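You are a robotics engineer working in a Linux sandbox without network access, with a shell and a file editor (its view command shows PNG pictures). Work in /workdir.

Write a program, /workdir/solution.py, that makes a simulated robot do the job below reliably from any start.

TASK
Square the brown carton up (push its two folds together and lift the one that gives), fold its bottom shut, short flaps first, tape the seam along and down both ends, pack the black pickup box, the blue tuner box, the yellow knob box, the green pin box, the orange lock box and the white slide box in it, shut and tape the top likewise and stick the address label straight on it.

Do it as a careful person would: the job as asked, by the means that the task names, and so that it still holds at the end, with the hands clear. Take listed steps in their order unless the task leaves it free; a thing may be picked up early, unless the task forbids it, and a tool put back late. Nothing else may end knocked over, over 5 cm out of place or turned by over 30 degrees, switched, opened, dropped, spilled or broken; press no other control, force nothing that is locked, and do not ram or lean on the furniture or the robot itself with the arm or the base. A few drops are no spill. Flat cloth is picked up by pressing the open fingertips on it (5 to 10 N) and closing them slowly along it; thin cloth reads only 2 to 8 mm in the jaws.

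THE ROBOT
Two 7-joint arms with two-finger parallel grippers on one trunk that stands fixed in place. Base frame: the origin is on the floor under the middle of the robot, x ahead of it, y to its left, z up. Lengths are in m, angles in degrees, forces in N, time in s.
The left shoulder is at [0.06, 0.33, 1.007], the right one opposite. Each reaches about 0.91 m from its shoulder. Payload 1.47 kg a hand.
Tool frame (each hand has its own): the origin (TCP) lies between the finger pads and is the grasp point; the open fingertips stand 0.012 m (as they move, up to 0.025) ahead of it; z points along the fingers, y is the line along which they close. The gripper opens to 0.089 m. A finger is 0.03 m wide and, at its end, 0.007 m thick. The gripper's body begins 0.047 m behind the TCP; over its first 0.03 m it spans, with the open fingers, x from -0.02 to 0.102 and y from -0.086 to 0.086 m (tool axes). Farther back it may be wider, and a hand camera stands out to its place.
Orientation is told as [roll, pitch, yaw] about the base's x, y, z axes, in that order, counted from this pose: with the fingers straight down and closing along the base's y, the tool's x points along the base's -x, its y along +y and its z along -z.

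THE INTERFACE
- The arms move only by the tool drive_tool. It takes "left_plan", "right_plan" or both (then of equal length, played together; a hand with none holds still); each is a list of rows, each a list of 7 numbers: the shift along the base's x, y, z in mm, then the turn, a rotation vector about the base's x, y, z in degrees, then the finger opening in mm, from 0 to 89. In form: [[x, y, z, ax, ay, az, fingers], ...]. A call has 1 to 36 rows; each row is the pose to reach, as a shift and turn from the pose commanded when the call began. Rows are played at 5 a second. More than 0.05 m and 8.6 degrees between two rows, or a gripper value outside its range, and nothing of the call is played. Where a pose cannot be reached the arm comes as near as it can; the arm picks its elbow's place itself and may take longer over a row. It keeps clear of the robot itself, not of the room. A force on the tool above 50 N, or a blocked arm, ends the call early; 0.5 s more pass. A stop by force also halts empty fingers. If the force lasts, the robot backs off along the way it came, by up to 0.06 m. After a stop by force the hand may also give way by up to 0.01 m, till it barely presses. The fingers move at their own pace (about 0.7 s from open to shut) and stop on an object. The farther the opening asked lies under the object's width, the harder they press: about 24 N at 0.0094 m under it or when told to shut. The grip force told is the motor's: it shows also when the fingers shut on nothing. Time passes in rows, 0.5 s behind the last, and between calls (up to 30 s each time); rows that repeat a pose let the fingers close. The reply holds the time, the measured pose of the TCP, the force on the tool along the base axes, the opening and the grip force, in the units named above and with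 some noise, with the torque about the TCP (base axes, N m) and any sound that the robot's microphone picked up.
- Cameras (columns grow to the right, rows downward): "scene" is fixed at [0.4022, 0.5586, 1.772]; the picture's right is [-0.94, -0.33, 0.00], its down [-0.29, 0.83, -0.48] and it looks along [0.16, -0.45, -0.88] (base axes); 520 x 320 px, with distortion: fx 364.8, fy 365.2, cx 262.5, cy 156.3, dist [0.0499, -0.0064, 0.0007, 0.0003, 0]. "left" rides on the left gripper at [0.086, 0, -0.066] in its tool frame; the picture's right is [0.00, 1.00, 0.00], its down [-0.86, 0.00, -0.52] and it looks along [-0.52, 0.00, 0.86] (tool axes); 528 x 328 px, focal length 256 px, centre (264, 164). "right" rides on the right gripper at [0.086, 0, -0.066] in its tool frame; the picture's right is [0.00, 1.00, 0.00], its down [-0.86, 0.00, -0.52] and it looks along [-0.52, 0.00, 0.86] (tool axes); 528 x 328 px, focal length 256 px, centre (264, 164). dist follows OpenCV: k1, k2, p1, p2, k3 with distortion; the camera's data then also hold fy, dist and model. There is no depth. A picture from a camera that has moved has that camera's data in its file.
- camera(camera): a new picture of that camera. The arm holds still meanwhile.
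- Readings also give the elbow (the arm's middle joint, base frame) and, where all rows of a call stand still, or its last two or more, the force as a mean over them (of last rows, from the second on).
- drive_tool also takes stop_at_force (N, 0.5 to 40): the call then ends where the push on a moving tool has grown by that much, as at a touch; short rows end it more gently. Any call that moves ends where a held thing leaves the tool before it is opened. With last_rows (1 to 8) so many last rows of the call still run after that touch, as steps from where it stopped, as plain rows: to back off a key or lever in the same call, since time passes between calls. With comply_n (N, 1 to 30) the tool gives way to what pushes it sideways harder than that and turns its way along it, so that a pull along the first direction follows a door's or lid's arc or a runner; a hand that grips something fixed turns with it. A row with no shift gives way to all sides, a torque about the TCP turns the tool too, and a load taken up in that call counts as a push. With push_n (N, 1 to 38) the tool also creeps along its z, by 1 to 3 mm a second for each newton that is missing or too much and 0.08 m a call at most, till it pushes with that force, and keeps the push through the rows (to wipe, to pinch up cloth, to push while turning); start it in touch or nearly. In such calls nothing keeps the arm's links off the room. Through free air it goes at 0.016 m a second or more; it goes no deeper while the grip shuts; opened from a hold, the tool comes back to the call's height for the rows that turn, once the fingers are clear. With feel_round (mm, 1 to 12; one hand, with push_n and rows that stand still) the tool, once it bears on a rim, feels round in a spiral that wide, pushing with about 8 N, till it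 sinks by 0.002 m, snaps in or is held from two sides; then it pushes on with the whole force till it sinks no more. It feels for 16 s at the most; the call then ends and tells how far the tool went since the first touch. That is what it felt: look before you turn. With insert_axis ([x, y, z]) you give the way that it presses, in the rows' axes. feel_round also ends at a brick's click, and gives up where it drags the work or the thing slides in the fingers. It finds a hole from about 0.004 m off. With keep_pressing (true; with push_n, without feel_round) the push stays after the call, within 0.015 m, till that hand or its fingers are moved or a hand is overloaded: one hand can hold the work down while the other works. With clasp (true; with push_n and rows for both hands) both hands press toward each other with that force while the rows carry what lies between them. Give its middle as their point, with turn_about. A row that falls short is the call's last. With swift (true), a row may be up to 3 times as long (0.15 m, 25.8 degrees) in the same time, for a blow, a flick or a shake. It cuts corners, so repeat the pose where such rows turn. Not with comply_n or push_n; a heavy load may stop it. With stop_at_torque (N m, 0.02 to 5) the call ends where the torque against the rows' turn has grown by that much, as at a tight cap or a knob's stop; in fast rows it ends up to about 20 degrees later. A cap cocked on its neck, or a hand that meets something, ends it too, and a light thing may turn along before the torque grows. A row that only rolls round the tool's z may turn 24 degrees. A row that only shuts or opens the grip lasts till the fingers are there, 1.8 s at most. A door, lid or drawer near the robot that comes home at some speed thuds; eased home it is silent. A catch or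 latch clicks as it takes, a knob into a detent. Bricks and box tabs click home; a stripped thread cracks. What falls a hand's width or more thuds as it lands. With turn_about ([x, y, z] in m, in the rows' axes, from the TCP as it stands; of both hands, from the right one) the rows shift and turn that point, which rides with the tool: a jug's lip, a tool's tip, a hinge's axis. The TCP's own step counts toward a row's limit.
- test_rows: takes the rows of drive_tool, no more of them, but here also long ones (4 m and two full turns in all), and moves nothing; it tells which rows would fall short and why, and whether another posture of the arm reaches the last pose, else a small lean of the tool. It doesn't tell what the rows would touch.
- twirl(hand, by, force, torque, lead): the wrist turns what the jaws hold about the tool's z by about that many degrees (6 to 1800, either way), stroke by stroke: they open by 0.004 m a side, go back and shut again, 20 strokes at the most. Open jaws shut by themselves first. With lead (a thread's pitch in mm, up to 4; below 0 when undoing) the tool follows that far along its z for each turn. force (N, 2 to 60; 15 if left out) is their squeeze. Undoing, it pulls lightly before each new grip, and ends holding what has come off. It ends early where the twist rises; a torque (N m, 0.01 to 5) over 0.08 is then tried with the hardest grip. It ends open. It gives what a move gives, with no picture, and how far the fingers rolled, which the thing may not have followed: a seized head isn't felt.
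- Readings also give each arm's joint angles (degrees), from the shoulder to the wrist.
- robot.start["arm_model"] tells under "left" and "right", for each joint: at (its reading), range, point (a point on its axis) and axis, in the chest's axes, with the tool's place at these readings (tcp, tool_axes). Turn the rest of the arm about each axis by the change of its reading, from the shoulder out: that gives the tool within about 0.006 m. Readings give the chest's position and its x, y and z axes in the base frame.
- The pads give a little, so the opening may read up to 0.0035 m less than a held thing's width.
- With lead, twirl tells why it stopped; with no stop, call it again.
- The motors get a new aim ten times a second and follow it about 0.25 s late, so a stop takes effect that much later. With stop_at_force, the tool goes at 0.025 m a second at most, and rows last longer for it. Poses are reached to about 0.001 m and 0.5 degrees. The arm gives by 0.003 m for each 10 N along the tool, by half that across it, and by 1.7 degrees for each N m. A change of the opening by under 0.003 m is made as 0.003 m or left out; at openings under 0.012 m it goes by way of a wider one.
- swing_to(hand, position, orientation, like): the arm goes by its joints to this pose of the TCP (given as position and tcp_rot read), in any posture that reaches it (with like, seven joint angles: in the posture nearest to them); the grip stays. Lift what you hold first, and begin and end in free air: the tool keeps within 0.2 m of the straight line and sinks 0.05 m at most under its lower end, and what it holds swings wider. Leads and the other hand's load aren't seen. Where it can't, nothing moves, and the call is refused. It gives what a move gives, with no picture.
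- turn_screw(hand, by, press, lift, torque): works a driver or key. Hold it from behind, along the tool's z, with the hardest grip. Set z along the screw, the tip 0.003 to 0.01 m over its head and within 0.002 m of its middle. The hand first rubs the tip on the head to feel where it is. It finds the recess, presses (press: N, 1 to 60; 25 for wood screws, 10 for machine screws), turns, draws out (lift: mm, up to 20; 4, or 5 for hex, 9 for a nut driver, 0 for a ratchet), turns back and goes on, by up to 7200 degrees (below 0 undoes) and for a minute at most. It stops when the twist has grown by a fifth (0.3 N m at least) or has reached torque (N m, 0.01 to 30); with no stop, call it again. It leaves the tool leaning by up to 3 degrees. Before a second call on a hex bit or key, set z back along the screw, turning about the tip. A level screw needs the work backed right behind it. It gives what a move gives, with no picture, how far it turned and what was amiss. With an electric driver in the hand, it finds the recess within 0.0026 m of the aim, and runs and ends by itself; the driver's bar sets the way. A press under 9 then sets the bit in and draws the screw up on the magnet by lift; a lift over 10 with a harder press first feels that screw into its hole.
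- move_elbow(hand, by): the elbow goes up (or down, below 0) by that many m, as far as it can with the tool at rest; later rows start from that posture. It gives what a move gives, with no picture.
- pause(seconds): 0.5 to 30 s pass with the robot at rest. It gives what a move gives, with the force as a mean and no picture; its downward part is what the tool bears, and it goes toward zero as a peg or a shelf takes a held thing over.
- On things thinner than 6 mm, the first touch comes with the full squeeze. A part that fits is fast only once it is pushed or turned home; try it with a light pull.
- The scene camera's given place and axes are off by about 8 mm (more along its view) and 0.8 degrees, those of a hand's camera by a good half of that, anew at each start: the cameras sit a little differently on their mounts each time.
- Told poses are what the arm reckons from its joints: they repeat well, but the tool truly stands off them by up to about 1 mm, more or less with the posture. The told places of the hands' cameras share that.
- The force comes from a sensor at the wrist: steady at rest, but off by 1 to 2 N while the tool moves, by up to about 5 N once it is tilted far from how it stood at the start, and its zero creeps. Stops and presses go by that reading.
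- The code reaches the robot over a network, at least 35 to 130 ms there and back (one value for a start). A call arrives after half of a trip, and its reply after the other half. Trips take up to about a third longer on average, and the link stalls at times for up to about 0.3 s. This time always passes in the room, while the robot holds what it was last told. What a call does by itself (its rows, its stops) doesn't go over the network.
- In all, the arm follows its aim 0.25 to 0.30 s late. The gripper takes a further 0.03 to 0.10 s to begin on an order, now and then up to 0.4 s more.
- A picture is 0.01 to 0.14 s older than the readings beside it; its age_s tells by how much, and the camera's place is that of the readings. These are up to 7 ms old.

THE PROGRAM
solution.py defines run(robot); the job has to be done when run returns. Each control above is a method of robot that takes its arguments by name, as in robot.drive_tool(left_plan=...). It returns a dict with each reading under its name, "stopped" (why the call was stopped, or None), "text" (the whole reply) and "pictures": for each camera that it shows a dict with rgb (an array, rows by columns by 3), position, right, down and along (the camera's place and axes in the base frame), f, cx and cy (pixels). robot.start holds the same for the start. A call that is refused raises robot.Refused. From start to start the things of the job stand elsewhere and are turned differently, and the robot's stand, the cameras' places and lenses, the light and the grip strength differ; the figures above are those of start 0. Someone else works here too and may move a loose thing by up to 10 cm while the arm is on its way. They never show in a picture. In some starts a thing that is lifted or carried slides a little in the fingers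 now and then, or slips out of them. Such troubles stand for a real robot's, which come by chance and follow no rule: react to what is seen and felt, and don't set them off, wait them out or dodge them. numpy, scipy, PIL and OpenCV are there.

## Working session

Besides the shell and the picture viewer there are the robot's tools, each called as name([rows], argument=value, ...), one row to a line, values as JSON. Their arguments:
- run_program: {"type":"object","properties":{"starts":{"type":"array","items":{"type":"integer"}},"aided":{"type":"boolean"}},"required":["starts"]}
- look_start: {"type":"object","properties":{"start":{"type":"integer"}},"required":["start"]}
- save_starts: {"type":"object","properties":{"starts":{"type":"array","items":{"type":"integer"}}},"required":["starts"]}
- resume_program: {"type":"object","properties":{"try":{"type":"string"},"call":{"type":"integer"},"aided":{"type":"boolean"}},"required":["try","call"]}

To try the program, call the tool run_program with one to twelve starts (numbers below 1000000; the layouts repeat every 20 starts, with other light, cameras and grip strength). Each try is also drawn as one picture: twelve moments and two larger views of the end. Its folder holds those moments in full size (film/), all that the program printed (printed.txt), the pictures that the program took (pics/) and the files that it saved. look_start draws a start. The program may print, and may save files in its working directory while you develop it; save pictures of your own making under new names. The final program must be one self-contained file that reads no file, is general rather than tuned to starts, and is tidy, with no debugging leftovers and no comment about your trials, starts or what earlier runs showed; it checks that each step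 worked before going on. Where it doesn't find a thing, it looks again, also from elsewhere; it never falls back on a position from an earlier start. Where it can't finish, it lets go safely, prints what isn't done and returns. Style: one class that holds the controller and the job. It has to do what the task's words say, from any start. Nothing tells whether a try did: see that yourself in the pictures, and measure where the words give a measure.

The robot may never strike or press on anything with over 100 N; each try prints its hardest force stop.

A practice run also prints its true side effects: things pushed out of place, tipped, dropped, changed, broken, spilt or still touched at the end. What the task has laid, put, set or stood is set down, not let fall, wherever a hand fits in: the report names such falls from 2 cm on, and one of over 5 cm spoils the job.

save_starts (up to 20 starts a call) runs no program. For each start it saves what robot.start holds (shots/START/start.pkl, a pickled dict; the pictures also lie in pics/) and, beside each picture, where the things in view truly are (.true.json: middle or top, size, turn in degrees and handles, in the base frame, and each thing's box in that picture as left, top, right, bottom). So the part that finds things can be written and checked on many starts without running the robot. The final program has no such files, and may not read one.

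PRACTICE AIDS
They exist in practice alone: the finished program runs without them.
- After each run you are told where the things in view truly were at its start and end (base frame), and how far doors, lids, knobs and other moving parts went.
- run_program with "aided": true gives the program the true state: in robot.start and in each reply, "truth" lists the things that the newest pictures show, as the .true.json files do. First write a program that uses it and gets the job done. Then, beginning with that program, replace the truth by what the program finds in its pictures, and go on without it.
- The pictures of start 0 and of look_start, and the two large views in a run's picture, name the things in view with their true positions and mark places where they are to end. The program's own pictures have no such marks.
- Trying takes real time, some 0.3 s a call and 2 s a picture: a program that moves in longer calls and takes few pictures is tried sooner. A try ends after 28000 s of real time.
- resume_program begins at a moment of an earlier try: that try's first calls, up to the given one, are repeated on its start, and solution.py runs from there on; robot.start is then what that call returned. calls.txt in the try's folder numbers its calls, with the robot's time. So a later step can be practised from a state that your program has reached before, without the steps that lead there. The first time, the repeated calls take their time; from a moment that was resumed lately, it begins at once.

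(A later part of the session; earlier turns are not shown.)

View /workdir/v/m.png

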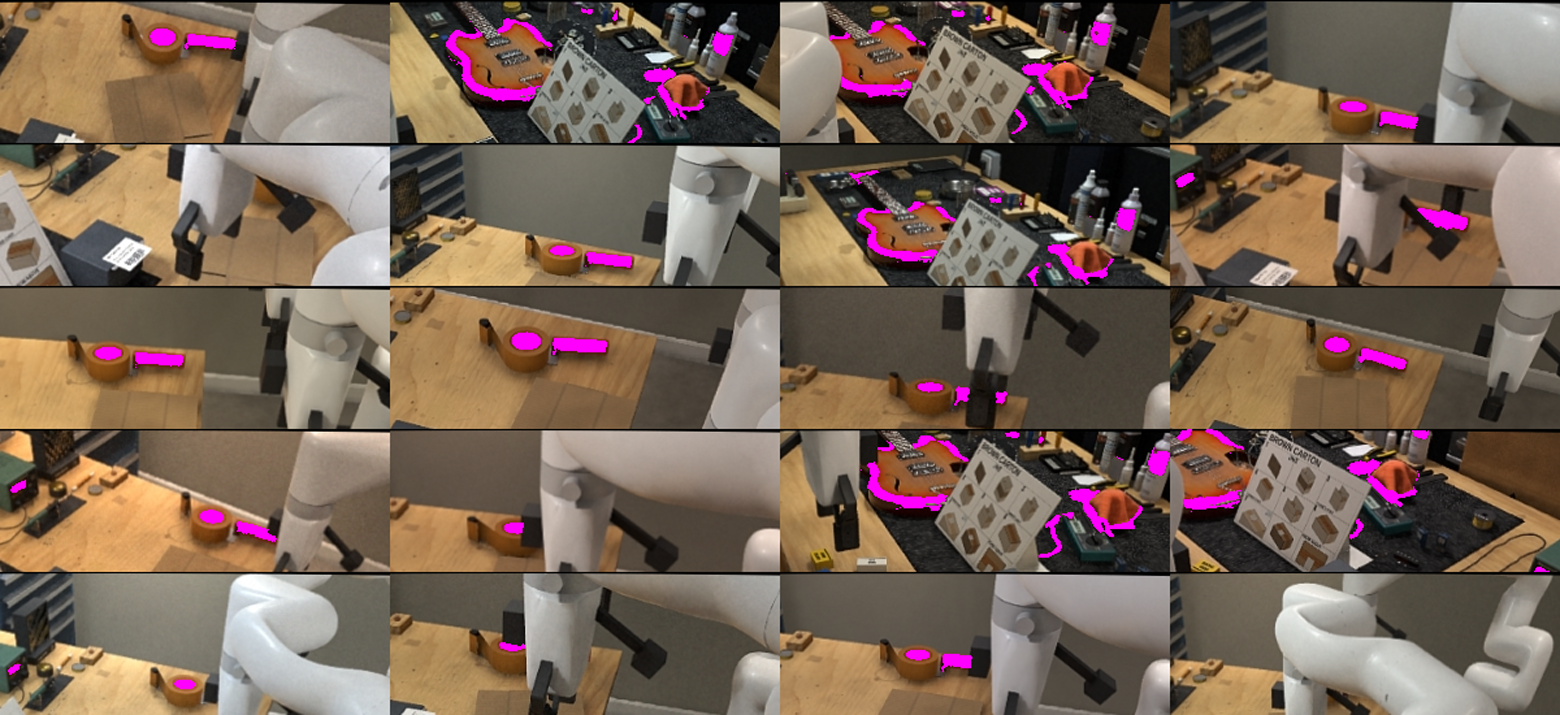

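```bash
cd /workdir; wc -l *.py; cat core.py
```

```text
    48 aik.py
   205 base.py
   490 core.py
   102 dev.py
    44 dry.py
    18 drypack.py
    38 exp_square.py
    74 eyes.py
    25 fake.py
     5 full_aided.py
    41 geo.py
   662 job.py
    59 kin.py
    14 label_resume.py
    15 mont.py
   275 sight.py
    34 solution.py
    45 steps.py
    14 t_box.py
    12 t_cal.py
    31 t_cal2.py
    21 t_carton.py
    27 t_flat.py
    24 t_gun.py
    14 tr.py
    28 vd.py
  2365 total
import functools
import math
import re

import cv2
import numpy as np
from scipy.spatial.transform import Rotation

X, Y, Z = np.eye(3)
HANDS = ('left', 'right')
SIDE = {'left': -1, 'right': 1}
TABLE = 0.85

# ---------------------------------------------------------------- geometry

def vec(*parts):
    return np.array(parts, float)


def unit(v):
    return v / np.linalg.norm(v, axis=-1, keepdims=True)


def sind(angle):
    return np.sin(np.radians(angle))


def cosd(angle):
    return np.cos(np.radians(angle))


def level(heading):
    """Level unit vectors of those headings."""
    return np.stack([cosd(heading), sind(heading), np.zeros_like(heading)], -1)


def heading_of(v):
    return math.degrees(math.atan2(v[1], v[0]))


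def wrap(angle, period=360):
    return (angle + period / 2) % period - period / 2


def at_height(point, z):
    return vec(point[0], point[1], z)


def turn(axis, angle):
    return Rotation.from_rotvec(unit(axis) * math.radians(angle)).as_matrix()


def turn_between(a, b):
    """Rotation vector, in degrees, that takes the axes a to the axes b."""
    return np.degrees(Rotation.from_matrix(b @ a.T).as_rotvec())


def frame(z, x):
    """Tool axes with the fingers along z and the camera as far toward x as that allows."""
    z = unit(z)
    x = unit(x - (x @ z) * z)
    return np.column_stack([x, np.cross(z, x), z])


DOWN = frame(-Z, -X)

# A pose is (TCP, tool axes, opening in mm).

def shifted(pose, by):
    return pose[0] + by, pose[1], pose[2]


def opened(pose, opening):
    return pose[0], pose[1], opening


def backed(pose, by):
    return shifted(pose, -by * pose[1][:, 2])


def carried(pose, pivot, rotation, to):
    """The pose after what it holds has turned about pivot, and pivot has gone to another place."""
    return to + rotation @ (pose[0] - pivot), rotation @ pose[1], pose[2]


def between(a, b, share):
    rotation = Rotation.from_rotvec(np.radians(turn_between(a[1], b[1])) * share).as_matrix()
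    return a[0] + (b[0] - a[0]) * share, rotation @ a[1], a[2] + (b[2] - a[2]) * share


def subdivide(paths, step, angle):
    """Equally long lists of poses, filled in so that no hand goes or turns more than that at once."""
    rows = {hand: [] for hand in paths}
    for k in range(len(next(iter(paths.values()))) - 1):
        count = max(math.ceil(max(np.linalg.norm(p[k + 1][0] - p[k][0]) / step,
                                  np.linalg.norm(turn_between(p[k][1], p[k + 1][1])) / angle, 1) - 1e-6)
                    for p in paths.values())
        for hand, p in paths.items():
            rows[hand] += [between(p[k], p[k + 1], i / count) for i in range(1, count + 1)]
    return rows


def tip_lead(opening):
    """How far the fingertips stand ahead of the TCP."""
    return math.sqrt(0.055 ** 2 - (opening / 2000 - 0.009) ** 2) - 0.030


def view_pose(target, distance, azimuth, elevation, roll=0):
    """The pose from which a hand's camera looks down on the target, and sees it clear of the shut fingers."""
    along = cosd(elevation) * level(azimuth) - sind(elevation) * Z
    right = turn(along, roll) @ level(azimuth - 90)
    axes = turn(right, -8) @ np.column_stack([right, np.cross(along, right), along]) @ CAMERA_AXES.T
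    return target - distance * along - axes @ CAMERA_AT, axes, 0


def touching(axes, point, normal, opening=0):
    """Pose whose fingertips, centred over the point, just touch the plane there."""
    n = axes.T @ normal
    rim = 0.015 * abs(n[0]) + (0.007 + opening / 2000) * abs(n[1])
    return point + normal * rim - axes[:, 2] * tip_lead(opening), axes, opening


# ---------------------------------------------------------------- the arms

SHOULDER = {'left': vec(0.06, 0.33, 1.007), 'right': vec(0.06, -0.33, 1.007)}
UPPER_ARM, FOREARM, WRIST_TO_TCP = vec(0.0525, 0, 0.293), vec(-0.0775, 0, 0.3425), vec(-0.076, 0, 0.247)
JOINT_LOW, JOINT_HIGH = vec(-175, -116, -175, -3, -175, -95, -175), vec(175, 118, 175, 181, 175, 178, 175)
FLANGE = np.diag([-1.0, -1.0, 1.0])
CAMERA_AT = vec(0.086, 0, -0.066)
CAMERA_AXES = np.array([[0, 1, 0], [-0.8563, 0, -0.5165], [-0.5165, 0, 0.8563]]).T

# Balls (x, y, z, radius) that fill the links and the gripper, each in its own axes.
LINK_BALLS = {
    2: [(0, 0, 0, .07), (0, 0, .08, .055), (0, 0, .15, .052), (.02, 0, .22, .052)],
    3: [(0, .04, 0, .056), (0, -.04, 0, .056), (-.05, 0, .07, .055), (-.0775, 0, .14, .048),
        (-.0775, 0, .21, .046), (-.0775, 0, .28, .046)],
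    5: [(0, .03, 0, .05), (0, -.03, 0, .05), (-.076, 0, 0, .046), (-.076, 0, .05, .045), (-.076, 0, .1, .042)],
}
BODY_BALLS = [(0, 0, -.115, .04), (0, .026, -.075, .028), (0, -.026, -.075, .028), (-.035, 0, -.1, .023),
              (-.047, 0, -.085, .012),
              (.092, 0, -.083, .024), (.075, 0, -.115, .014), (.055, 0, -.14, .014)]


def spin(axis, angles):
    """Rotation matrices about the base's y (1) or z (2), one for each angle in radians."""
    i, j = ((2, 0), (0, 1))[axis - 1]
    m = np.zeros(np.shape(angles) + (3, 3))
    m[..., axis, axis] = 1
    m[..., i, i] = m[..., j, j] = np.cos(angles)
    m[..., j, i] = np.sin(angles)
    m[..., i, j] = -m[..., j, i]
    return m


def joint_signs(hand):
    return np.array([SIDE[hand], 1] * 3 + [SIDE[hand]])


def chain(hand, q):
    """For postures q (n x 7): each joint's place and the axes of the link after it, the TCP and the tool's axes."""
    angles = np.radians(q * joint_signs(hand))
    axes, links = np.eye(3), []
    for k in range(7):
        axes = axes @ spin(2 - k % 2, angles[:, k])
        links.append(axes)
    shoulder = np.tile(SHOULDER[hand], (len(q), 1))
    elbow = shoulder + links[2] @ UPPER_ARM
    wrist = elbow + links[3] @ FOREARM
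    tcp = wrist + links[5] @ WRIST_TO_TCP
    return [shoulder] * 3 + [elbow, wrist, wrist, tcp], links, tcp, links[6] @ FLANGE


def postures(hand, pose, step=6):
    """All postures that reach the pose, in steps of the last joint."""
    last = np.radians(np.arange(-168, 169, step)).repeat(2)
    branch = np.tile([1, -1], len(last) // 2)
    hand_axes = pose[1] @ FLANGE @ spin(2, -last)
    to_wrist = pose[0] - hand_axes @ WRIST_TO_TCP - SHOULDER[hand]
    upper, fore = np.linalg.norm(UPPER_ARM), np.linalg.norm(FOREARM)
    bend = ((to_wrist ** 2).sum(1) - upper ** 2 - fore ** 2) / (2 * upper * fore)
    elbow = math.atan2(*UPPER_ARM[::2]) - math.atan2(*FOREARM[::2]) + np.arccos(np.clip(bend, -1, 1))
    line, fore_axis = unit(UPPER_ARM + spin(1, elbow) @ FOREARM), spin(1, elbow)[:, :, 2]
    aim, pitch_axis = unit(to_wrist), hand_axes[:, :, 1]
    across = aim - (aim * pitch_axis).sum(1, keepdims=True) * pitch_axis
    share = (line * fore_axis).sum(1) / np.linalg.norm(across, axis=1)
    forearm = (share[:, None] * unit(across)
               + (branch * np.sqrt(np.clip(1 - share ** 2, 0, 1)))[:, None] * np.cross(pitch_axis, unit(across)))

    def triad(a, b):
        c = unit(np.cross(a, b) + 1e-12)
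        return np.stack([a, c, np.cross(a, c)], -1)

    arm = triad(aim, forearm) @ triad(line, fore_axis).transpose(0, 2, 1)
    rest = (arm @ spin(1, elbow)).transpose(0, 2, 1) @ hand_axes
    q = np.degrees(np.stack([np.arctan2(arm[:, 1, 2], arm[:, 0, 2]), np.arccos(np.clip(arm[:, 2, 2], -1, 1)),
                             np.arctan2(arm[:, 2, 1], -arm[:, 2, 0]), elbow, np.arctan2(-rest[:, 0, 1], rest[:, 1, 1]),
                             np.arctan2(-rest[:, 2, 0], rest[:, 2, 2]), last], 1))[(abs(bend) < 1) & (abs(share) < 1)]
    q = np.vstack([q, wrap(q * [1, -1, 1, 1, 1, 1, 1] + [180, 0, 180, 0, 0, 0, 0])]) * joint_signs(hand)
    return q[(joint_room(q) > 5) & (abs(q[:, [0, 2]]).max(1) < 135)]


def joint_room(q):
    return np.minimum(q - JOINT_LOW, JOINT_HIGH - q).min(-1)


def follow(hand, q, poses):
    """The postures (poses x n x 7) that the robot's least-motion rule runs through, and how far each run falls short."""
    run, short = [q], np.zeros(len(q))
    for a, b in zip(poses, poses[1:]):
        for target, axes, _ in subdivide({hand: [a, b]}, 0.025, 7)[hand] + [b]:
            places, links, tcp, tool = chain(hand, q)
            pivots = np.stack([links[k][:, :, 2 - k % 2] for k in range(7)], 1) * joint_signs(hand)[:, None]
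            jacobian = np.concatenate([np.cross(pivots, tcp[:, None] - np.stack(places, 1)), 0.2 * pivots], 2)
            error = np.hstack([target - tcp, 0.1 * np.cross(tool, axes, axis=-2).sum(2)])
            gram = jacobian.transpose(0, 2, 1) @ jacobian + 2e-5 * np.eye(6)
            change = np.degrees(jacobian @ np.linalg.solve(gram, error[:, :, None]))[:, :, 0]
            q = q + np.clip(change, -25, 25)
        short = np.maximum(short, np.linalg.norm(b[0] - chain(hand, q)[2], axis=1))
        run.append(q)
    return np.array(run), short


def balls(hand, q, opening, load=()):
    """Balls (n x m x 4) that fill the arm, the gripper, what it holds and, as the last two, the fingertips."""
    places, links, tcp, tool = chain(hand, q)
    half, tip = opening / 2000, tip_lead(opening)
    fingers = [(0, side * (half + out), tip - back, radius)
               for out, back, radius in ((.025, .06, .022), (.006, .033, .015), (.001, .011, .011)) for side in (1, -1)]
    parts = [(places[k], links[k], LINK_BALLS[k]) for k in LINK_BALLS] + [(tcp, tool, BODY_BALLS + list(load) + fingers)]
    centres = [origin[:, None] + np.array(part)[:, :3] @ axes.transpose(0, 2, 1) for origin, axes, part in parts]
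    radii = np.array([ball[3] for _, _, part in parts for ball in part])
    return np.concatenate([np.concatenate(centres, 1), np.broadcast_to(radii[:, None], (len(q), len(radii), 1))], 2)


def ball_gap(a, b):
    apart = np.linalg.norm(a[..., :, None, :3] - b[..., None, :, :3], axis=-1)
    return (apart - a[..., :, None, 3] - b[..., None, :, 3]).min((-1, -2))


def block_gap(some_balls, block):
    """Least room between the balls and a block, given as centre, heading (None for an upright drum) and half sizes."""
    centre, heading, half = block
    out = abs((some_balls[..., :3] - centre) @ turn(Z, heading or 0))
    if heading is None:
        out = np.stack([np.hypot(out[..., 0], out[..., 1]) - half[0], out[..., 2] - half[2]], -1)
    else:
        out = out - half
    distance = np.linalg.norm(np.maximum(out, 0), axis=-1) + np.minimum(out.max(-1), 0)
    return (distance - some_balls[..., 3]).min(-1)


def shortfall(room, wanted):
    """Cost that is 0 with the wanted room, 1 with half of it and 4 with none."""
    return 4 * np.clip(1 - room / wanted, 0, None) ** 2


def strain(hand, q):
    """How awkward the postures are: near a joint's end, stretched out, or with the elbow in or down."""
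    places = chain(hand, q)[0]
    aim, elbow = unit(places[4] - places[0]), places[3] - places[0]
    up = unit(Z - aim * aim[:, 2:])
    swivel = np.degrees(np.arctan2((elbow * np.cross(aim, up)).sum(1) * SIDE[hand], (elbow * up).sum(1)))
    return (2 * shortfall(joint_room(q) - 3, 24) + 2 * shortfall(q[:, 3] - 25, 24) + shortfall(165 - q[:, 3], 16)
            + ((swivel - 25) / 70) ** 2 + (q[:, 4] / 200) ** 2)


class Core:
    """Motion layer."""

    def __init__(self, robot):
        self.robot = robot
        self.reply = robot.start if 'left_position' in robot.start else robot.pause(seconds=0.5)
        self.aim = {hand: self.measured(hand) for hand in HANDS}
        self.load = {hand: () for hand in HANDS}
        self.busy = set()
        self.random = np.random.default_rng(0)
        self.blocks = {}

    # ------------------------------------------------------------ readings

    def measured(self, hand):
        axes = Rotation.from_euler('xyz', self.reply[hand + '_tcp_rot'], degrees=True).as_matrix() @ DOWN
        return vec(*self.reply[hand + '_position']), axes, min(89.0, self.width(hand))

    def width(self, hand):
        return 1000 * self.reply[hand + '_grip_width']

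    def force(self, hand):
        return vec(*self.reply[hand + '_ft_force'])

    def joints(self, hand):
        return vec(*self.reply[hand + '_joint angles'])

    def resync(self, hand):
        self.aim[hand] = opened(self.measured(hand), self.aim[hand][2])

    # ------------------------------------------------------------ straight moves

    def play(self, paths, step=0.04, angle=8.0, rest=0, loose=False, **options):
        """Drives the hands through their poses together.

        Tells whether it ended early: by a stop that was asked for or, if loose, at the end of an arm's reach."""
        rows = subdivide({hand: [self.aim[hand]] + list(p) for hand, p in paths.items()}, step, angle)
        rows = {hand: r + r[-1:] * rest for hand, r in rows.items()}
        while len(next(iter(rows.values()))):
            self.reply = self.robot.drive_tool(**options, **{
                hand + '_plan': [[*map(float, (p - self.aim[hand][0]) * 1000),
                                  *map(float, turn_between(self.aim[hand][1], axes)), float(opening)]
                                 for p, axes, opening in r[:36]] for hand, r in rows.items()})
            why, text = self.reply['stopped'], self.reply['text']
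            short = re.search(r'row (\d+): [^)]*short by ([\d.]+) m and ([\d.]+)', text)
            done = int(re.search(r'stopped in row (\d+)', text).group(1)) if why else int(short.group(1)) if short else 36
            for hand, r in rows.items():
                self.aim[hand] = r[:done][-1]
            if why or short:
                for hand in rows:
                    self.resync(hand)
                if why and 'left the tool' in why:
                    print('   stop:', why, self.busy, [self.width(hand) for hand in HANDS])
                    if any(self.width(hand) < self.aim[hand][2] + 0.15 for hand in self.busy):
                        raise RuntimeError('a thing slipped out of the fingers')
                    rows = subdivide({hand: [self.aim[hand]] + r[done - 1:] for hand, r in rows.items()}, step, angle)
                    continue
                if (why and 'as much as was asked' in why) or (short and loose):
                    return True
                raise RuntimeError(f'a move ended early ({why or short.group(0)})')
            rows = {hand: r[36:] for hand, r in rows.items()}
        return False

    def go(self, hand, *poses, **options):
        return self.play({hand: poses}, **options)

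    def shift(self, hand, by, **options):
        return self.go(hand, shifted(self.aim[hand], by), **options)

    def grip(self, hand, opening):
        self.aim[hand] = opened(self.aim[hand], opening)
        self.go(hand, self.aim[hand], rest=4)

    def wait(self, seconds):
        self.reply = self.robot.pause(seconds=seconds)

    # ------------------------------------------------------------ planning

    def body(self, hand, q=None, opening=None):
        q = self.joints(hand)[None] if q is None else q
        return balls(hand, q, self.aim[hand][2] if opening is None else opening, self.load[hand])

    def room(self, shapes, touched=()):
        """Room that an arm's balls (poses x ... x 4) have to the shoulders and to the things on the table.

        touched tells for some things from which pose on they do not count."""
        columns = np.array([(*(SHOULDER[hand] - Z * down), 0.055) for hand in HANDS for down in (0, 0.1, 0.2)])
        room = np.minimum(ball_gap(shapes[..., 10:, :], columns) - 0.02, (shapes[..., 8:-2, 2] - shapes[..., 8:-2, 3]).min(-1) - TABLE)
        for name, block in self.blocks.items():
            count = 2 * touched[name] if name in touched else len(room)
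            room[:count] = np.minimum(room[:count], block_gap(shapes[:count, ..., 4:, :], block))
        return room

    def rate(self, hand, path, touched, start=None):
        """The best few ways in which the arm can play the path, each as cost, first posture and balls on the way."""
        poses = [path[0]] + [between(a, b, share) for a, b in zip(path, path[1:]) for share in (0.5, 1)]
        q = postures(hand, poses[0]) if start is None else start[None]
        if not len(q):
            return []
        q = q[np.argsort(strain(hand, q))[:50 if len(path) < 8 else 120:2]]
        run, short = follow(hand, q, poses)
        strides = [3 + np.linalg.norm(b[0] - a[0]) / 0.004 + np.linalg.norm(turn_between(a[1], b[1])) for a, b in zip(poses, poses[1:])]
        haste = (abs(np.diff(run, axis=0)).max(2) / np.reshape(strides, (-1, 1))).max(0, initial=0)
        shapes = np.array([self.body(hand, r, pose[2]) for r, pose in zip(run, poses)])
        cost = (strain(hand, run.reshape(-1, 7)).reshape(run.shape[:2]).max(0) + 2000 * np.clip(short - 0.001, 0, None)
                + 2 * shortfall(self.room(shapes, touched).min(0), 0.012) + 4 * np.clip(haste - 1.2, 0, None)
                + abs(q - self.joints(hand)).max(1) / 600 + abs(q - self.home(hand))[:, :3].max(1) / 300)
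        return [(cost[k], q[k], shapes[:, k]) for k in np.argsort(cost)[:6:2]]

    def choose(self, path, options, **touched):
        """Cost, option and first posture for each hand in options, such that path(hand, option) suits the arms best.

        Earlier options are preferred. A hand without options stays where it is or, if it is free, goes home."""
        found = {}
        for hand in HANDS:
            found[hand] = [] if hand in options else [(0, None, None, self.body(hand))]
            if hand not in options and hand not in self.busy:
                found[hand].append((0.1, None, self.home(hand), self.body(hand, self.home(hand)[None])))
            for rank, option in enumerate(options.get(hand, ())):
                found[hand] += [(cost + rank / max(10, len(options[hand])), option, q, shapes)
                                for cost, q, shapes in self.rate(hand, path(hand, option), touched)]
            found[hand] = sorted(found[hand], key=lambda way: way[0])[:14]
        best = 1e6, None, None
        for left in found['left']:
            for right in found['right']:
                if left[0] + right[0] < best[0]:
                    gap = ball_gap(left[3], right[3]).min()
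                    cost = left[0] + right[0] + 2 * shortfall(gap, 0.03) + 0.2 * shortfall(gap, 0.08)
                    if cost < best[0]:
                        ways = {'left': left, 'right': right}
                        best = (cost, {hand: ways[hand][1] for hand in options},
                                {hand: way[2] for hand, way in ways.items() if way[2] is not None})
                        self.note = f'L {left[0]:.1f} R {right[0]:.1f} gap {1000 * gap:.0f}'
        return best

    def enter(self, path, options, **touched):
        """Chooses among the options and brings the hands to the first poses of their paths."""
        cost, chosen, starts = self.choose(path, options, **touched)
        if cost > 40:
            raise RuntimeError('the arms cannot reach the work')
        self.travel(starts)
        self.play({hand: path(hand, option)[:1] for hand, option in chosen.items()}, rest=3)
        return chosen

    @staticmethod
    @functools.cache
    def home(hand):
        pose = vec(0.3, -0.5 * SIDE[hand], 1.2), turn(Z, -160 * SIDE[hand]) @ DOWN, 0
        q = postures(hand, pose)
        return q[strain(hand, q).argmin()]

    def raised(self, hand, q, by):
        """The posture nearest to q with the tool moved up and toward the shoulder."""
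        _, _, tcp, tool = chain(hand, q[None])
        shift = by * (Z + 0.4 * unit(at_height(SHOULDER[hand] - tcp[0], 0)))
        return follow(hand, q[None], [(tcp[0], tool[0], 0), (tcp[0] + shift, tool[0], 0)])[0][-1, 0]

    def route(self, hand, a, b, other, detour):
        """The postures of a way from a to b past the other arm's balls, and how much room it lacks."""
        up_a, up_b, home = self.raised(hand, a, 0.12), self.raised(hand, b, 0.12), self.home(hand)
        ways = [] if detour else [[a, b], [a, up_a, b], [a, up_b, b], [a, up_a, up_b, b], [a, up_a, home, up_b, b]]
        for _ in range(60):
            via = (up_a + up_b) / 2 + self.random.normal(0, 25, 7)
            ways.append([a, up_a, via, up_b, b] if len(ways) % 2 else [a, (a + up_a) / 2, via, b])
        best = None
        for stops in ways:
            legs = [np.linspace(p, q, 4 * math.ceil(abs(q - p).max() / 36 + 1e-6) + 1)[1:] for p, q in zip(stops, stops[1:])]
            way = np.vstack([a] + legs)
            shapes = self.body(hand, way)
            things = self.room(shapes)
            lack = float(joint_room(way[1:]).min() < 3)
            from_ends = np.linalg.norm(shapes[:, -1, :3] - shapes[[0, -1], None, -1, :3], axis=-1)
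            for room, wanted in ((things, 0.03), (ball_gap(shapes, other), 0.05)):
                needed = np.minimum((room[[0, -1], None] - 0.003 + 0.15 * from_ends).min(0), wanted)
                lack += max(0, (needed - room).max())
            if best is None or lack < best[1] - 0.002:
                best = way[4::4], lack
            if lack < 0.002:
                break
        return best

    def ways_to(self, goals, detour):
        """The arms' ways to the postures, one arm after the other."""
        hands, best = list(goals), None
        moves = [[(hand, goals[hand]) for hand in order] for order in (hands, hands[::-1])[:len(hands)]]
        for steps in moves + [[(order[-1][0], self.home(order[-1][0]))] + order for order in moves]:
            now, ways = {hand: self.joints(hand) for hand in HANDS}, []
            for hand, goal in steps:
                other = HANDS[hand == 'left']
                if abs(goal - now[hand]).max() > 1:
                    ways.append((hand, *self.route(hand, now[hand], goal, self.body(other, now[other][None]), detour)))
                now[hand] = goal
            lack = sum(way[2] for way in ways)
            if best is None or lack < best[0] - 0.002:
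                best = lack, ways
            if lack < 0.004:
                break
        if best[0] > 0.004:
            print(f'   travel lacks {1000 * best[0]:.0f} mm')
        return [(hand, q) for hand, way, _ in best[1] for q in way]

    def travel(self, goals):
        """Takes the arms through free air to the postures."""
        for attempt in range(5):
            try:
                for hand, q in self.ways_to(goals, attempt > 0):
                    self.swing(hand, q)
                return
            except self.robot.Refused as refusal:
                print('   refused', hand, q.round(), refusal)
        raise RuntimeError('the arms found no way to the work')

    def swing(self, hand, q):
        _, _, tcp, tool = chain(hand, q[None])
        angles = Rotation.from_matrix(tool[0] @ DOWN).as_euler('xyz', degrees=True)
        self.reply = self.robot.swing_to(hand=hand, position=tcp[0].tolist(), orientation=angles.tolist(), like=q.tolist())
        self.resync(hand)
        if self.reply['stopped']:
            raise RuntimeError(f"a swing ended early ({self.reply['stopped']})")
        if abs(self.joints(hand) - q)[[1, 3, 4, 5, 6]].max() > 8:
            print('   posture asked', q.round(), 'got', self.joints(hand).round())

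    def park(self, *hands):
        self.travel({hand: self.home(hand) for hand in hands})
```

```bash
cd /workdir; cat sight.py
```

```text
from core import *
from scipy.optimize import least_squares

CAMERAS = (*HANDS, 'scene')
BLURS = 5, 2.5, 1.2, 0.5
NO_SLABS = np.zeros((0, 3)), np.zeros((0, 3, 3)), np.zeros((0, 3))
PAR=dict(pre=.6,rg=1.5,bg=1.,around=2.,k=.008,prior=.004)


def develop(data, camera, arms):
    """A picture as a pinhole camera would take it, with its edges, and a mask of what the arms leave clear."""
    rgb, f, centre = np.ascontiguousarray(data['rgb']), data['f'], vec(data['cx'], data['cy'])
    if 'dist' in data:
        given, wanted = (np.array([[f, 0, centre[0]], [0, fy, centre[1]], [0, 0, 1]]) for fy in (data['fy'], f))
        rgb = cv2.undistort(rgb, given, np.array(data['dist']), None, wanted)
    place, axes = vec(*data['position']), np.column_stack([data['right'], data['down'], data['along']])
    picture = dict(camera=camera, rgb=rgb, f=f, centre=centre - 0.5, told=(place, axes), place=place, axes=axes)
    rays = sight_rays(picture, np.dstack(np.meshgrid(np.arange(rgb.shape[1]), np.arange(rgb.shape[0]))))
    clear = np.pad(np.ones(np.subtract(rgb.shape[:2], 12), bool), 6)
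    for ball in arms:
        distance, radius = np.linalg.norm(ball[:3] - place), ball[3] + (0.02 if camera == 'scene' else 0.007)
        if distance > 2 * radius:
            clear &= rays @ (ball[:3] - place) < math.sqrt(distance ** 2 - radius ** 2)
    picture.update(clear=clear, edges=edge_fields(rgb, clear))
    return picture


def edge_fields(rgb, clear):
    """For each blur, how plainly an edge runs through each pixel, as a complex number of twice its normal's angle."""
    red, green, blue = cv2.split(np.log(cv2.GaussianBlur(np.float32(rgb), (0, 0), PAR['pre']) + 12))
    slopes = [cv2.Sobel(plane, -1, 1, 0, scale=1 / 8) + 1j * cv2.Sobel(plane, -1, 0, 1, scale=1 / 8)
              for plane in ((red + green + blue) / 3, PAR['rg'] * (red - green), PAR['bg'] * (blue - green))]
    around = cv2.GaussianBlur(sum(abs(slope) ** 2 for slope in slopes), (0, 0), PAR['around'])
    field = sum(slope ** 2 for slope in slopes) / (around + PAR['k'] ** 2) * clear
    field = np.float32(np.dstack([field.real, field.imag]))
    return {blur: cv2.GaussianBlur(field, (0, 0), blur) * math.hypot(0.8, blur) / 2 for blur in BLURS}


def sight_rays(picture, pixels):
    flat = (pixels - picture['centre']) / picture['f']
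    return unit(np.concatenate([flat, np.ones_like(flat[..., :1])], -1)) @ picture['axes'].T


def project(picture, points):
    local = (points - picture['place']) @ picture['axes']
    return picture['centre'] + picture['f'] * local[..., :2] / np.maximum(local[..., 2:], 0.01)


def mount(picture, error):
    """Corrects the camera's told place and axes by a shift and a turn in its own axes."""
    place, axes = picture['told']
    picture.update(place=place + axes @ error[:3], axes=axes @ Rotation.from_rotvec(error[3:]).as_matrix())


def crossing(a, b, pixels_a, pixels_b):
    """Where the pixels' rays from two pictures come nearest, and by how many pixels they miss each other."""
    ray_a, ray_b, base = sight_rays(a, pixels_a), sight_rays(b, pixels_b), b['place'] - a['place']
    normal = np.cross(ray_a, ray_b)
    far_a, far_b = ((np.cross(base, ray) * normal).sum(1) / (normal ** 2).sum(1) for ray in (ray_b, ray_a))
    points = (a['place'] + far_a[:, None] * ray_a + b['place'] + far_b[:, None] * ray_b) / 2
    return points, unit(normal) @ base / np.hypot(far_a / a['f'], far_b / b['f'])


def mount_errors(pictures, plane=1):
    """How each camera sits on its mount: such that rays to the same speck meet, those to the table's on the table."""
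    sift, specks, pairs = cv2.SIFT_create(contrastThreshold=0.008, enable_precise_upscale=True), [], []
    for picture in pictures:
        keys, looks = sift.detectAndCompute(cv2.cvtColor(picture['rgb'], cv2.COLOR_RGB2GRAY), np.uint8(picture['clear']))
        specks.append((np.array([key.pt for key in keys]), np.sqrt(looks / looks.sum(1, keepdims=True))))
    for i, j in zip(*np.triu_indices(len(pictures), 1)):
        likeness = specks[i][1] @ specks[j][1].T
        second, best = np.sqrt(np.maximum(2 - 2 * np.partition(likeness, -2)[:, -2:], 0)).T
        found = best < 0.8 * second
        pairs.append((pictures[i], pictures[j], specks[i][0][found], specks[j][0][likeness.argmax(1)[found]]))
    wooden = np.concatenate([sample(cv2.blur(coloured(a, 'wood'), (11, 11)), np.vstack([pixels, (0, 0)])[None])[0, :-1] > 0.9 for a, _, pixels, _ in pairs])
    spread = np.repeat([0.004, 0.007] * 2 + [0.008, 0.012], 3)

    def crossings(errors):
        for picture in pictures:
            mount(picture, (errors * spread).reshape(3, 6)[CAMERAS.index(picture['camera'])])
        return (np.concatenate(parts) for parts in zip(*(crossing(*pair) for pair in pairs)))

    def misfit(errors):
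        points, miss = crossings(errors)
        return np.concatenate([miss[good] / 0.5, (points[on_table, 2] - TABLE) / 0.002, 0.5 * errors])

    errors = np.zeros(18)
    for most, flat in ((10, 0), (3, 0), (1.5, 0.005*plane), (1.2, 0.004*plane)):
        points, miss = crossings(errors)
        good = (abs(miss) < most) & (abs(points[:, 2] - TABLE) < 0.3)
        on_table = good & wooden & (abs(points[:, 2] - TABLE) < flat)
        errors = least_squares(misfit, errors, loss='soft_l1', ftol=1e-4).x
    points, miss = crossings(errors)
    mount_errors.debug=points[good&wooden],miss[good],on_table.sum()
    return dict(zip(CAMERAS, (errors * spread).reshape(3, 6)))


def sample(image, pixels):
    """The image's values at pixels given as n x m x 2."""
    return cv2.remap(image, np.float32(pixels), None, cv2.INTER_LINEAR)


def slab_edges(halves, spacing):
    """Points along the edges of slabs: for each its slab, and in that slab's axes its place and its piece of edge."""
    found = []
    for slab, half in enumerate(halves):
        for axis, length in enumerate(half):
            count = round(2 * length / spacing)
            for corner in CORNERS[CORNERS[:, axis] > 0] * half:
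                piece = np.eye(3)[axis] * 2 * length / max(count, 1)
                found += [(slab, corner - (k + 0.5) * piece, piece) for k in range(count)]
    return [np.array(part) for part in zip(*found)]


def hidden(picture, points, slabs):
    """Which of the points lie behind one of the slabs."""
    centres, axes, halves = slabs
    eye = np.einsum('si,sij->sj', picture['place'] - centres, axes)[:, None]
    ways = (points - picture['place']) @ axes + 1e-9
    cuts = [(side * np.maximum(halves[:, None] - 0.0004, 0) - eye) / ways for side in (-1, 1)]
    enter, leave = np.minimum(*cuts).max(2), np.maximum(*cuts).min(2)
    return ((enter < leave) & (enter < 0.998) & (leave > 0)).any(0)


def in_view(picture, points, slabs):
    """Which of the points (n x m x 3) the picture shows, clear of the arms and the slabs."""
    clear = sample(np.uint8(picture['clear']), project(picture, points)) > 0
    return clear & ~hidden(picture, points.reshape(-1, 3), slabs).reshape(clear.shape)


def edge_match(model, edges, pictures, states, blur, others):
    """For each state, how much of the pictures' edges lies along the model's, as a share of what the first state shows."""
    centres, axes, halves = model(states)
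    slab, places, pieces = edges
    points, steps = (np.concatenate([part[slab == k] @ axes[:, k].transpose(0, 2, 1) for k in range(len(halves))], 1)
                     for part in (places, pieces))
    points += centres[:, slab]
    slabs = [np.concatenate(pair) for pair in zip((centres[0], axes[0], halves), others)]
    total, length = np.zeros(len(states)), 50
    for picture in pictures:
        seen = ~hidden(picture, points[0], slabs)
        if seen.any():
            pixels = project(picture, points[:, seen])
            run = (project(picture, points[:, seen] + steps[:, seen]) - pixels) @ [1, 1j]
            field = sample(picture['edges'][blur], pixels) @ [1, -1j]
            total -= (field * run ** 2 / (abs(run) + 1e-6)).real.sum(1)
            length += abs(run[0]) @ sample(np.uint8(picture['clear']), pixels[:1])[0]
    return total / length


# The carton: half sizes between the middles of its walls and outside, and heights from the middle of its walls.
HALF_LENGTH, HALF_WIDTH, CARD = 0.1072, 0.0717, 0.0035
OUTER = vec(0.109, 0.0735)
SHORT_HINGE, LONG_HINGE, FLAP, SHUT = 0.042, 0.046, 0.070, 0.0475
OPEN = LONG_HINGE + FLAP
CORNERS = np.array([(x, y, z) for x in (-1, 1) for y in (-1, 1) for z in (-1, 1)])


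def carton_slabs(lying, taped, states):
    """The carton as slabs (centres, axes, half sizes): four walls, four loose flaps and the four at its other end.

    A state holds x, y, heading, the angle between its walls and the loose flaps' angles: left, right, front, back.
    The loose flaps are on top or, if it lies, toward the robot."""
    shear, along, across = states[:, 3:4], level(states[:, 2]), level(states[:, 2] + 90)
    back, out = (Z + 0 * along, -across) if lying else (across, Z + 0 * along)
    side = cosd(shear) * along + sind(shear) * back
    height = CARD + (HALF_WIDTH - CARD / 2) * sind(shear) if lying else np.full_like(shear, SHUT if taped else OPEN)
    middle = np.hstack([states[:, :2], TABLE + height])
    walls, loose, others = [], [], []
    for k in range(4):
        sign, short = k % 2 * 2 - 1, k < 2
        length, toward = (side, along) if short else (along, side)
        normal = sign * np.cross(length, out) * (1 if short else -1)
        reach, half = (HALF_LENGTH, HALF_WIDTH) if short else (HALF_WIDTH, HALF_LENGTH)
        centre, hinge = middle + sign * (reach - CARD / 2) * toward + CARD / 2 * normal, SHORT_HINGE if short else LONG_HINGE
        walls.append((centre, np.stack([length, out, normal], -1), (half - CARD / 2, hinge, CARD / 2)))
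        for slabs, end, fold in ((loose, out, states[:, 4 + k, None]), (others, -out, 90 * taped)):
            flap = cosd(fold) * end - sind(fold) * normal
            slabs.append((centre + hinge * end + FLAP / 2 * flap, np.stack([length, flap, np.cross(length, flap)], -1),
                          (half - CARD, FLAP / 2, CARD / 2)))
    centres, axes, halves = zip(*walls, *loose, *others)
    return np.stack(centres, 1), np.stack(axes, 1), np.array(halves)


def fit(model, pictures, guess, spread, others=NO_SLABS, edges=None, draws=1, leads=4):
    """How well the model's edges match at best within about spread of the guess, and in which state.

    The first four numbers of a state are searched together, the rest one by one."""
    halves, random, body = model(guess[None])[2], np.random.default_rng(0), np.arange(len(guess)) < 4
    edges = edges or slab_edges(halves, halves.max() / 7)
    near = np.where(body, spread / draws ** (1 / 3), spread)

    def ranked(state, reach, count, blur):
        states = state + reach * np.vstack([0 * state, random.uniform(-1, 1, (count, len(state)))])
        match = np.concatenate([edge_match(model, edges, pictures, np.vstack([state, part]), blur, others)[1:]
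                                for part in np.array_split(states, 1 + count // 1000)])
        match -= PAR['prior'] * (((states - guess) / (spread + 1e-9)) ** 2).sum(1)
        return states[np.argsort(-match)]

    def refined(state, rounds):
        for blur, share, single in rounds:
            for reach in np.diag(spread)[~body & (spread > 0)]:
                state = ranked(state, single * reach, 30, blur)[0]
            state = ranked(state, share * near * body, 200, blur)[0]
        return state

    states, found = ranked(guess, spread * body, 1500 * draws, BLURS[0]), []
    while len(found) < leads and len(states):
        found.append(refined(states[0], [(BLURS[0], 0.3, 1), (BLURS[1], 0.15, 1), (BLURS[2], 0.08, 0.3)]))
        states = states[(abs(states - states[0]) > 0.4 * near + 1e-9).any(1)]
    state = max(found, key=lambda state: edge_match(model, edges, pictures, state[None], BLURS[2], others)[0])
    state = refined(state, [(BLURS[2], 0.06, 1), (BLURS[3], 0.03, 0.1), (BLURS[3], 0.012, 0.04)])
    return edge_match(model, edges, pictures, state[None], BLURS[3], others)[0], state


WOOD = vec(170, 135, 95)


def wood_colour(pictures):
    """The colour of the bench in a camera's pictures, which tells its cast and the light."""
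    grid = np.dstack(np.meshgrid(np.linspace(0.35, 0.8, 60), np.linspace(-0.65, 0.4, 120), TABLE))
    colours = np.vstack([np.float32(sample(picture['rgb'], pixels)[sample(np.uint8(picture['clear']), pixels) > 0])
                         for picture in pictures for pixels in [project(picture, grid)]])
    red, green, blue = colours.T
    return np.median(colours[(red > 1.15 * green) & (red < 1.7 * green) & (green > 1.25 * blue) & (green < 2.3 * blue) & (red > 70)], 0)


# Lowest and highest hue, saturation and value, once the light's cast is taken out.
COLOURS = {'black': ((0, 0, 0), (360, 0.4, 0.33)), 'blue': ((195, 0.2, 0.1), (245, 1, 9)),
           'yellow': ((40, 0.42, 0.25), (60, 1, 9)), 'green': ((95, 0.18, 0.1), (175, 1, 9)),
           'orange': ((10, 0.5, 0.25), (27, 1, 9)), 'white': ((0, 0, 0.45), (360, 0.22, 9)),
           'red': ((-20, 0.35, 0.15), (10, 1, 9)), 'wood': ((24, 0.25, 0.2), (42, 0.65, 9))}


def coloured(picture, colour):
    hsv = cv2.cvtColor(np.float32(cv2.GaussianBlur(picture['rgb'], (0, 0), 0.6) / picture['wood'] * WOOD / 255), cv2.COLOR_RGB2HSV)
    low, high = COLOURS[colour]
    hsv[..., 0] = (hsv[..., 0] - low[0]) % 360 + low[0]
    return np.float32(((hsv >= low) & (hsv <= high)).all(2))


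def colour_spots(pictures, colour, ground, outline, middle, reach, others, count):
    """The likeliest places and headings of a level patch of that colour, within reach of a point at its height.

    outline tells for points in the patch's own axes how far outside they are."""
    step = 0.004
    grid = middle + np.dstack(np.meshgrid(*(np.arange(-size, size, step) for size in reach), 0))
    votes, views = 0, 0
    for picture in pictures:
        seen = in_view(picture, grid, others)
        votes = votes + seen * np.array([sample(coloured(picture, name), project(picture, grid)) for name in (colour, ground)])
        views = views + seen
    (patch, around), headings, scores = np.float32(votes / (views + 0.3)), np.arange(0, 360, 10), []
    window = step * np.dstack(np.meshgrid(*[np.arange(-45, 46)] * 2, 0))
    for heading in headings:
        outside = outline(window @ turn(Z, heading))
        inner, ring = (part / part.sum() for part in (outside < 0, (outside > 0.004) & (outside < 0.024)))
        own, beside = (cv2.filter2D(share, -1, kernel, borderType=cv2.BORDER_CONSTANT) for share, kernel in ((patch, inner - ring), (around, ring)))
        scores.append(own * (0.3 + beside))
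    best, spots = np.max(scores, 0), []
    for _ in range(count):
        k = np.unravel_index(best.argmax(), best.shape)
        spots.append((best[k], vec(*grid[k][:2], headings[np.argmax([score[k] for score in scores])])))
        best[np.linalg.norm(grid - grid[k], axis=2) < 0.03] = -1
    return spots


def outside_rectangle(points, half, centre=(0, 0)):
    return (abs(points[..., :2] - centre[:2]) - half[:2]).max(-1)


def rigid_slabs(centres, halves, states):
    """Slabs of a level thing; a state holds its x, y, heading and z."""
    axes = np.stack([level(states[:, 2]), level(states[:, 2] + 90), np.tile(Z, (len(states), 1))], -1)
    return states[:, None, [0, 1, 3]] + np.array(centres) @ axes.transpose(0, 2, 1), axes[:, None].repeat(len(halves), 1), np.array(halves)
```

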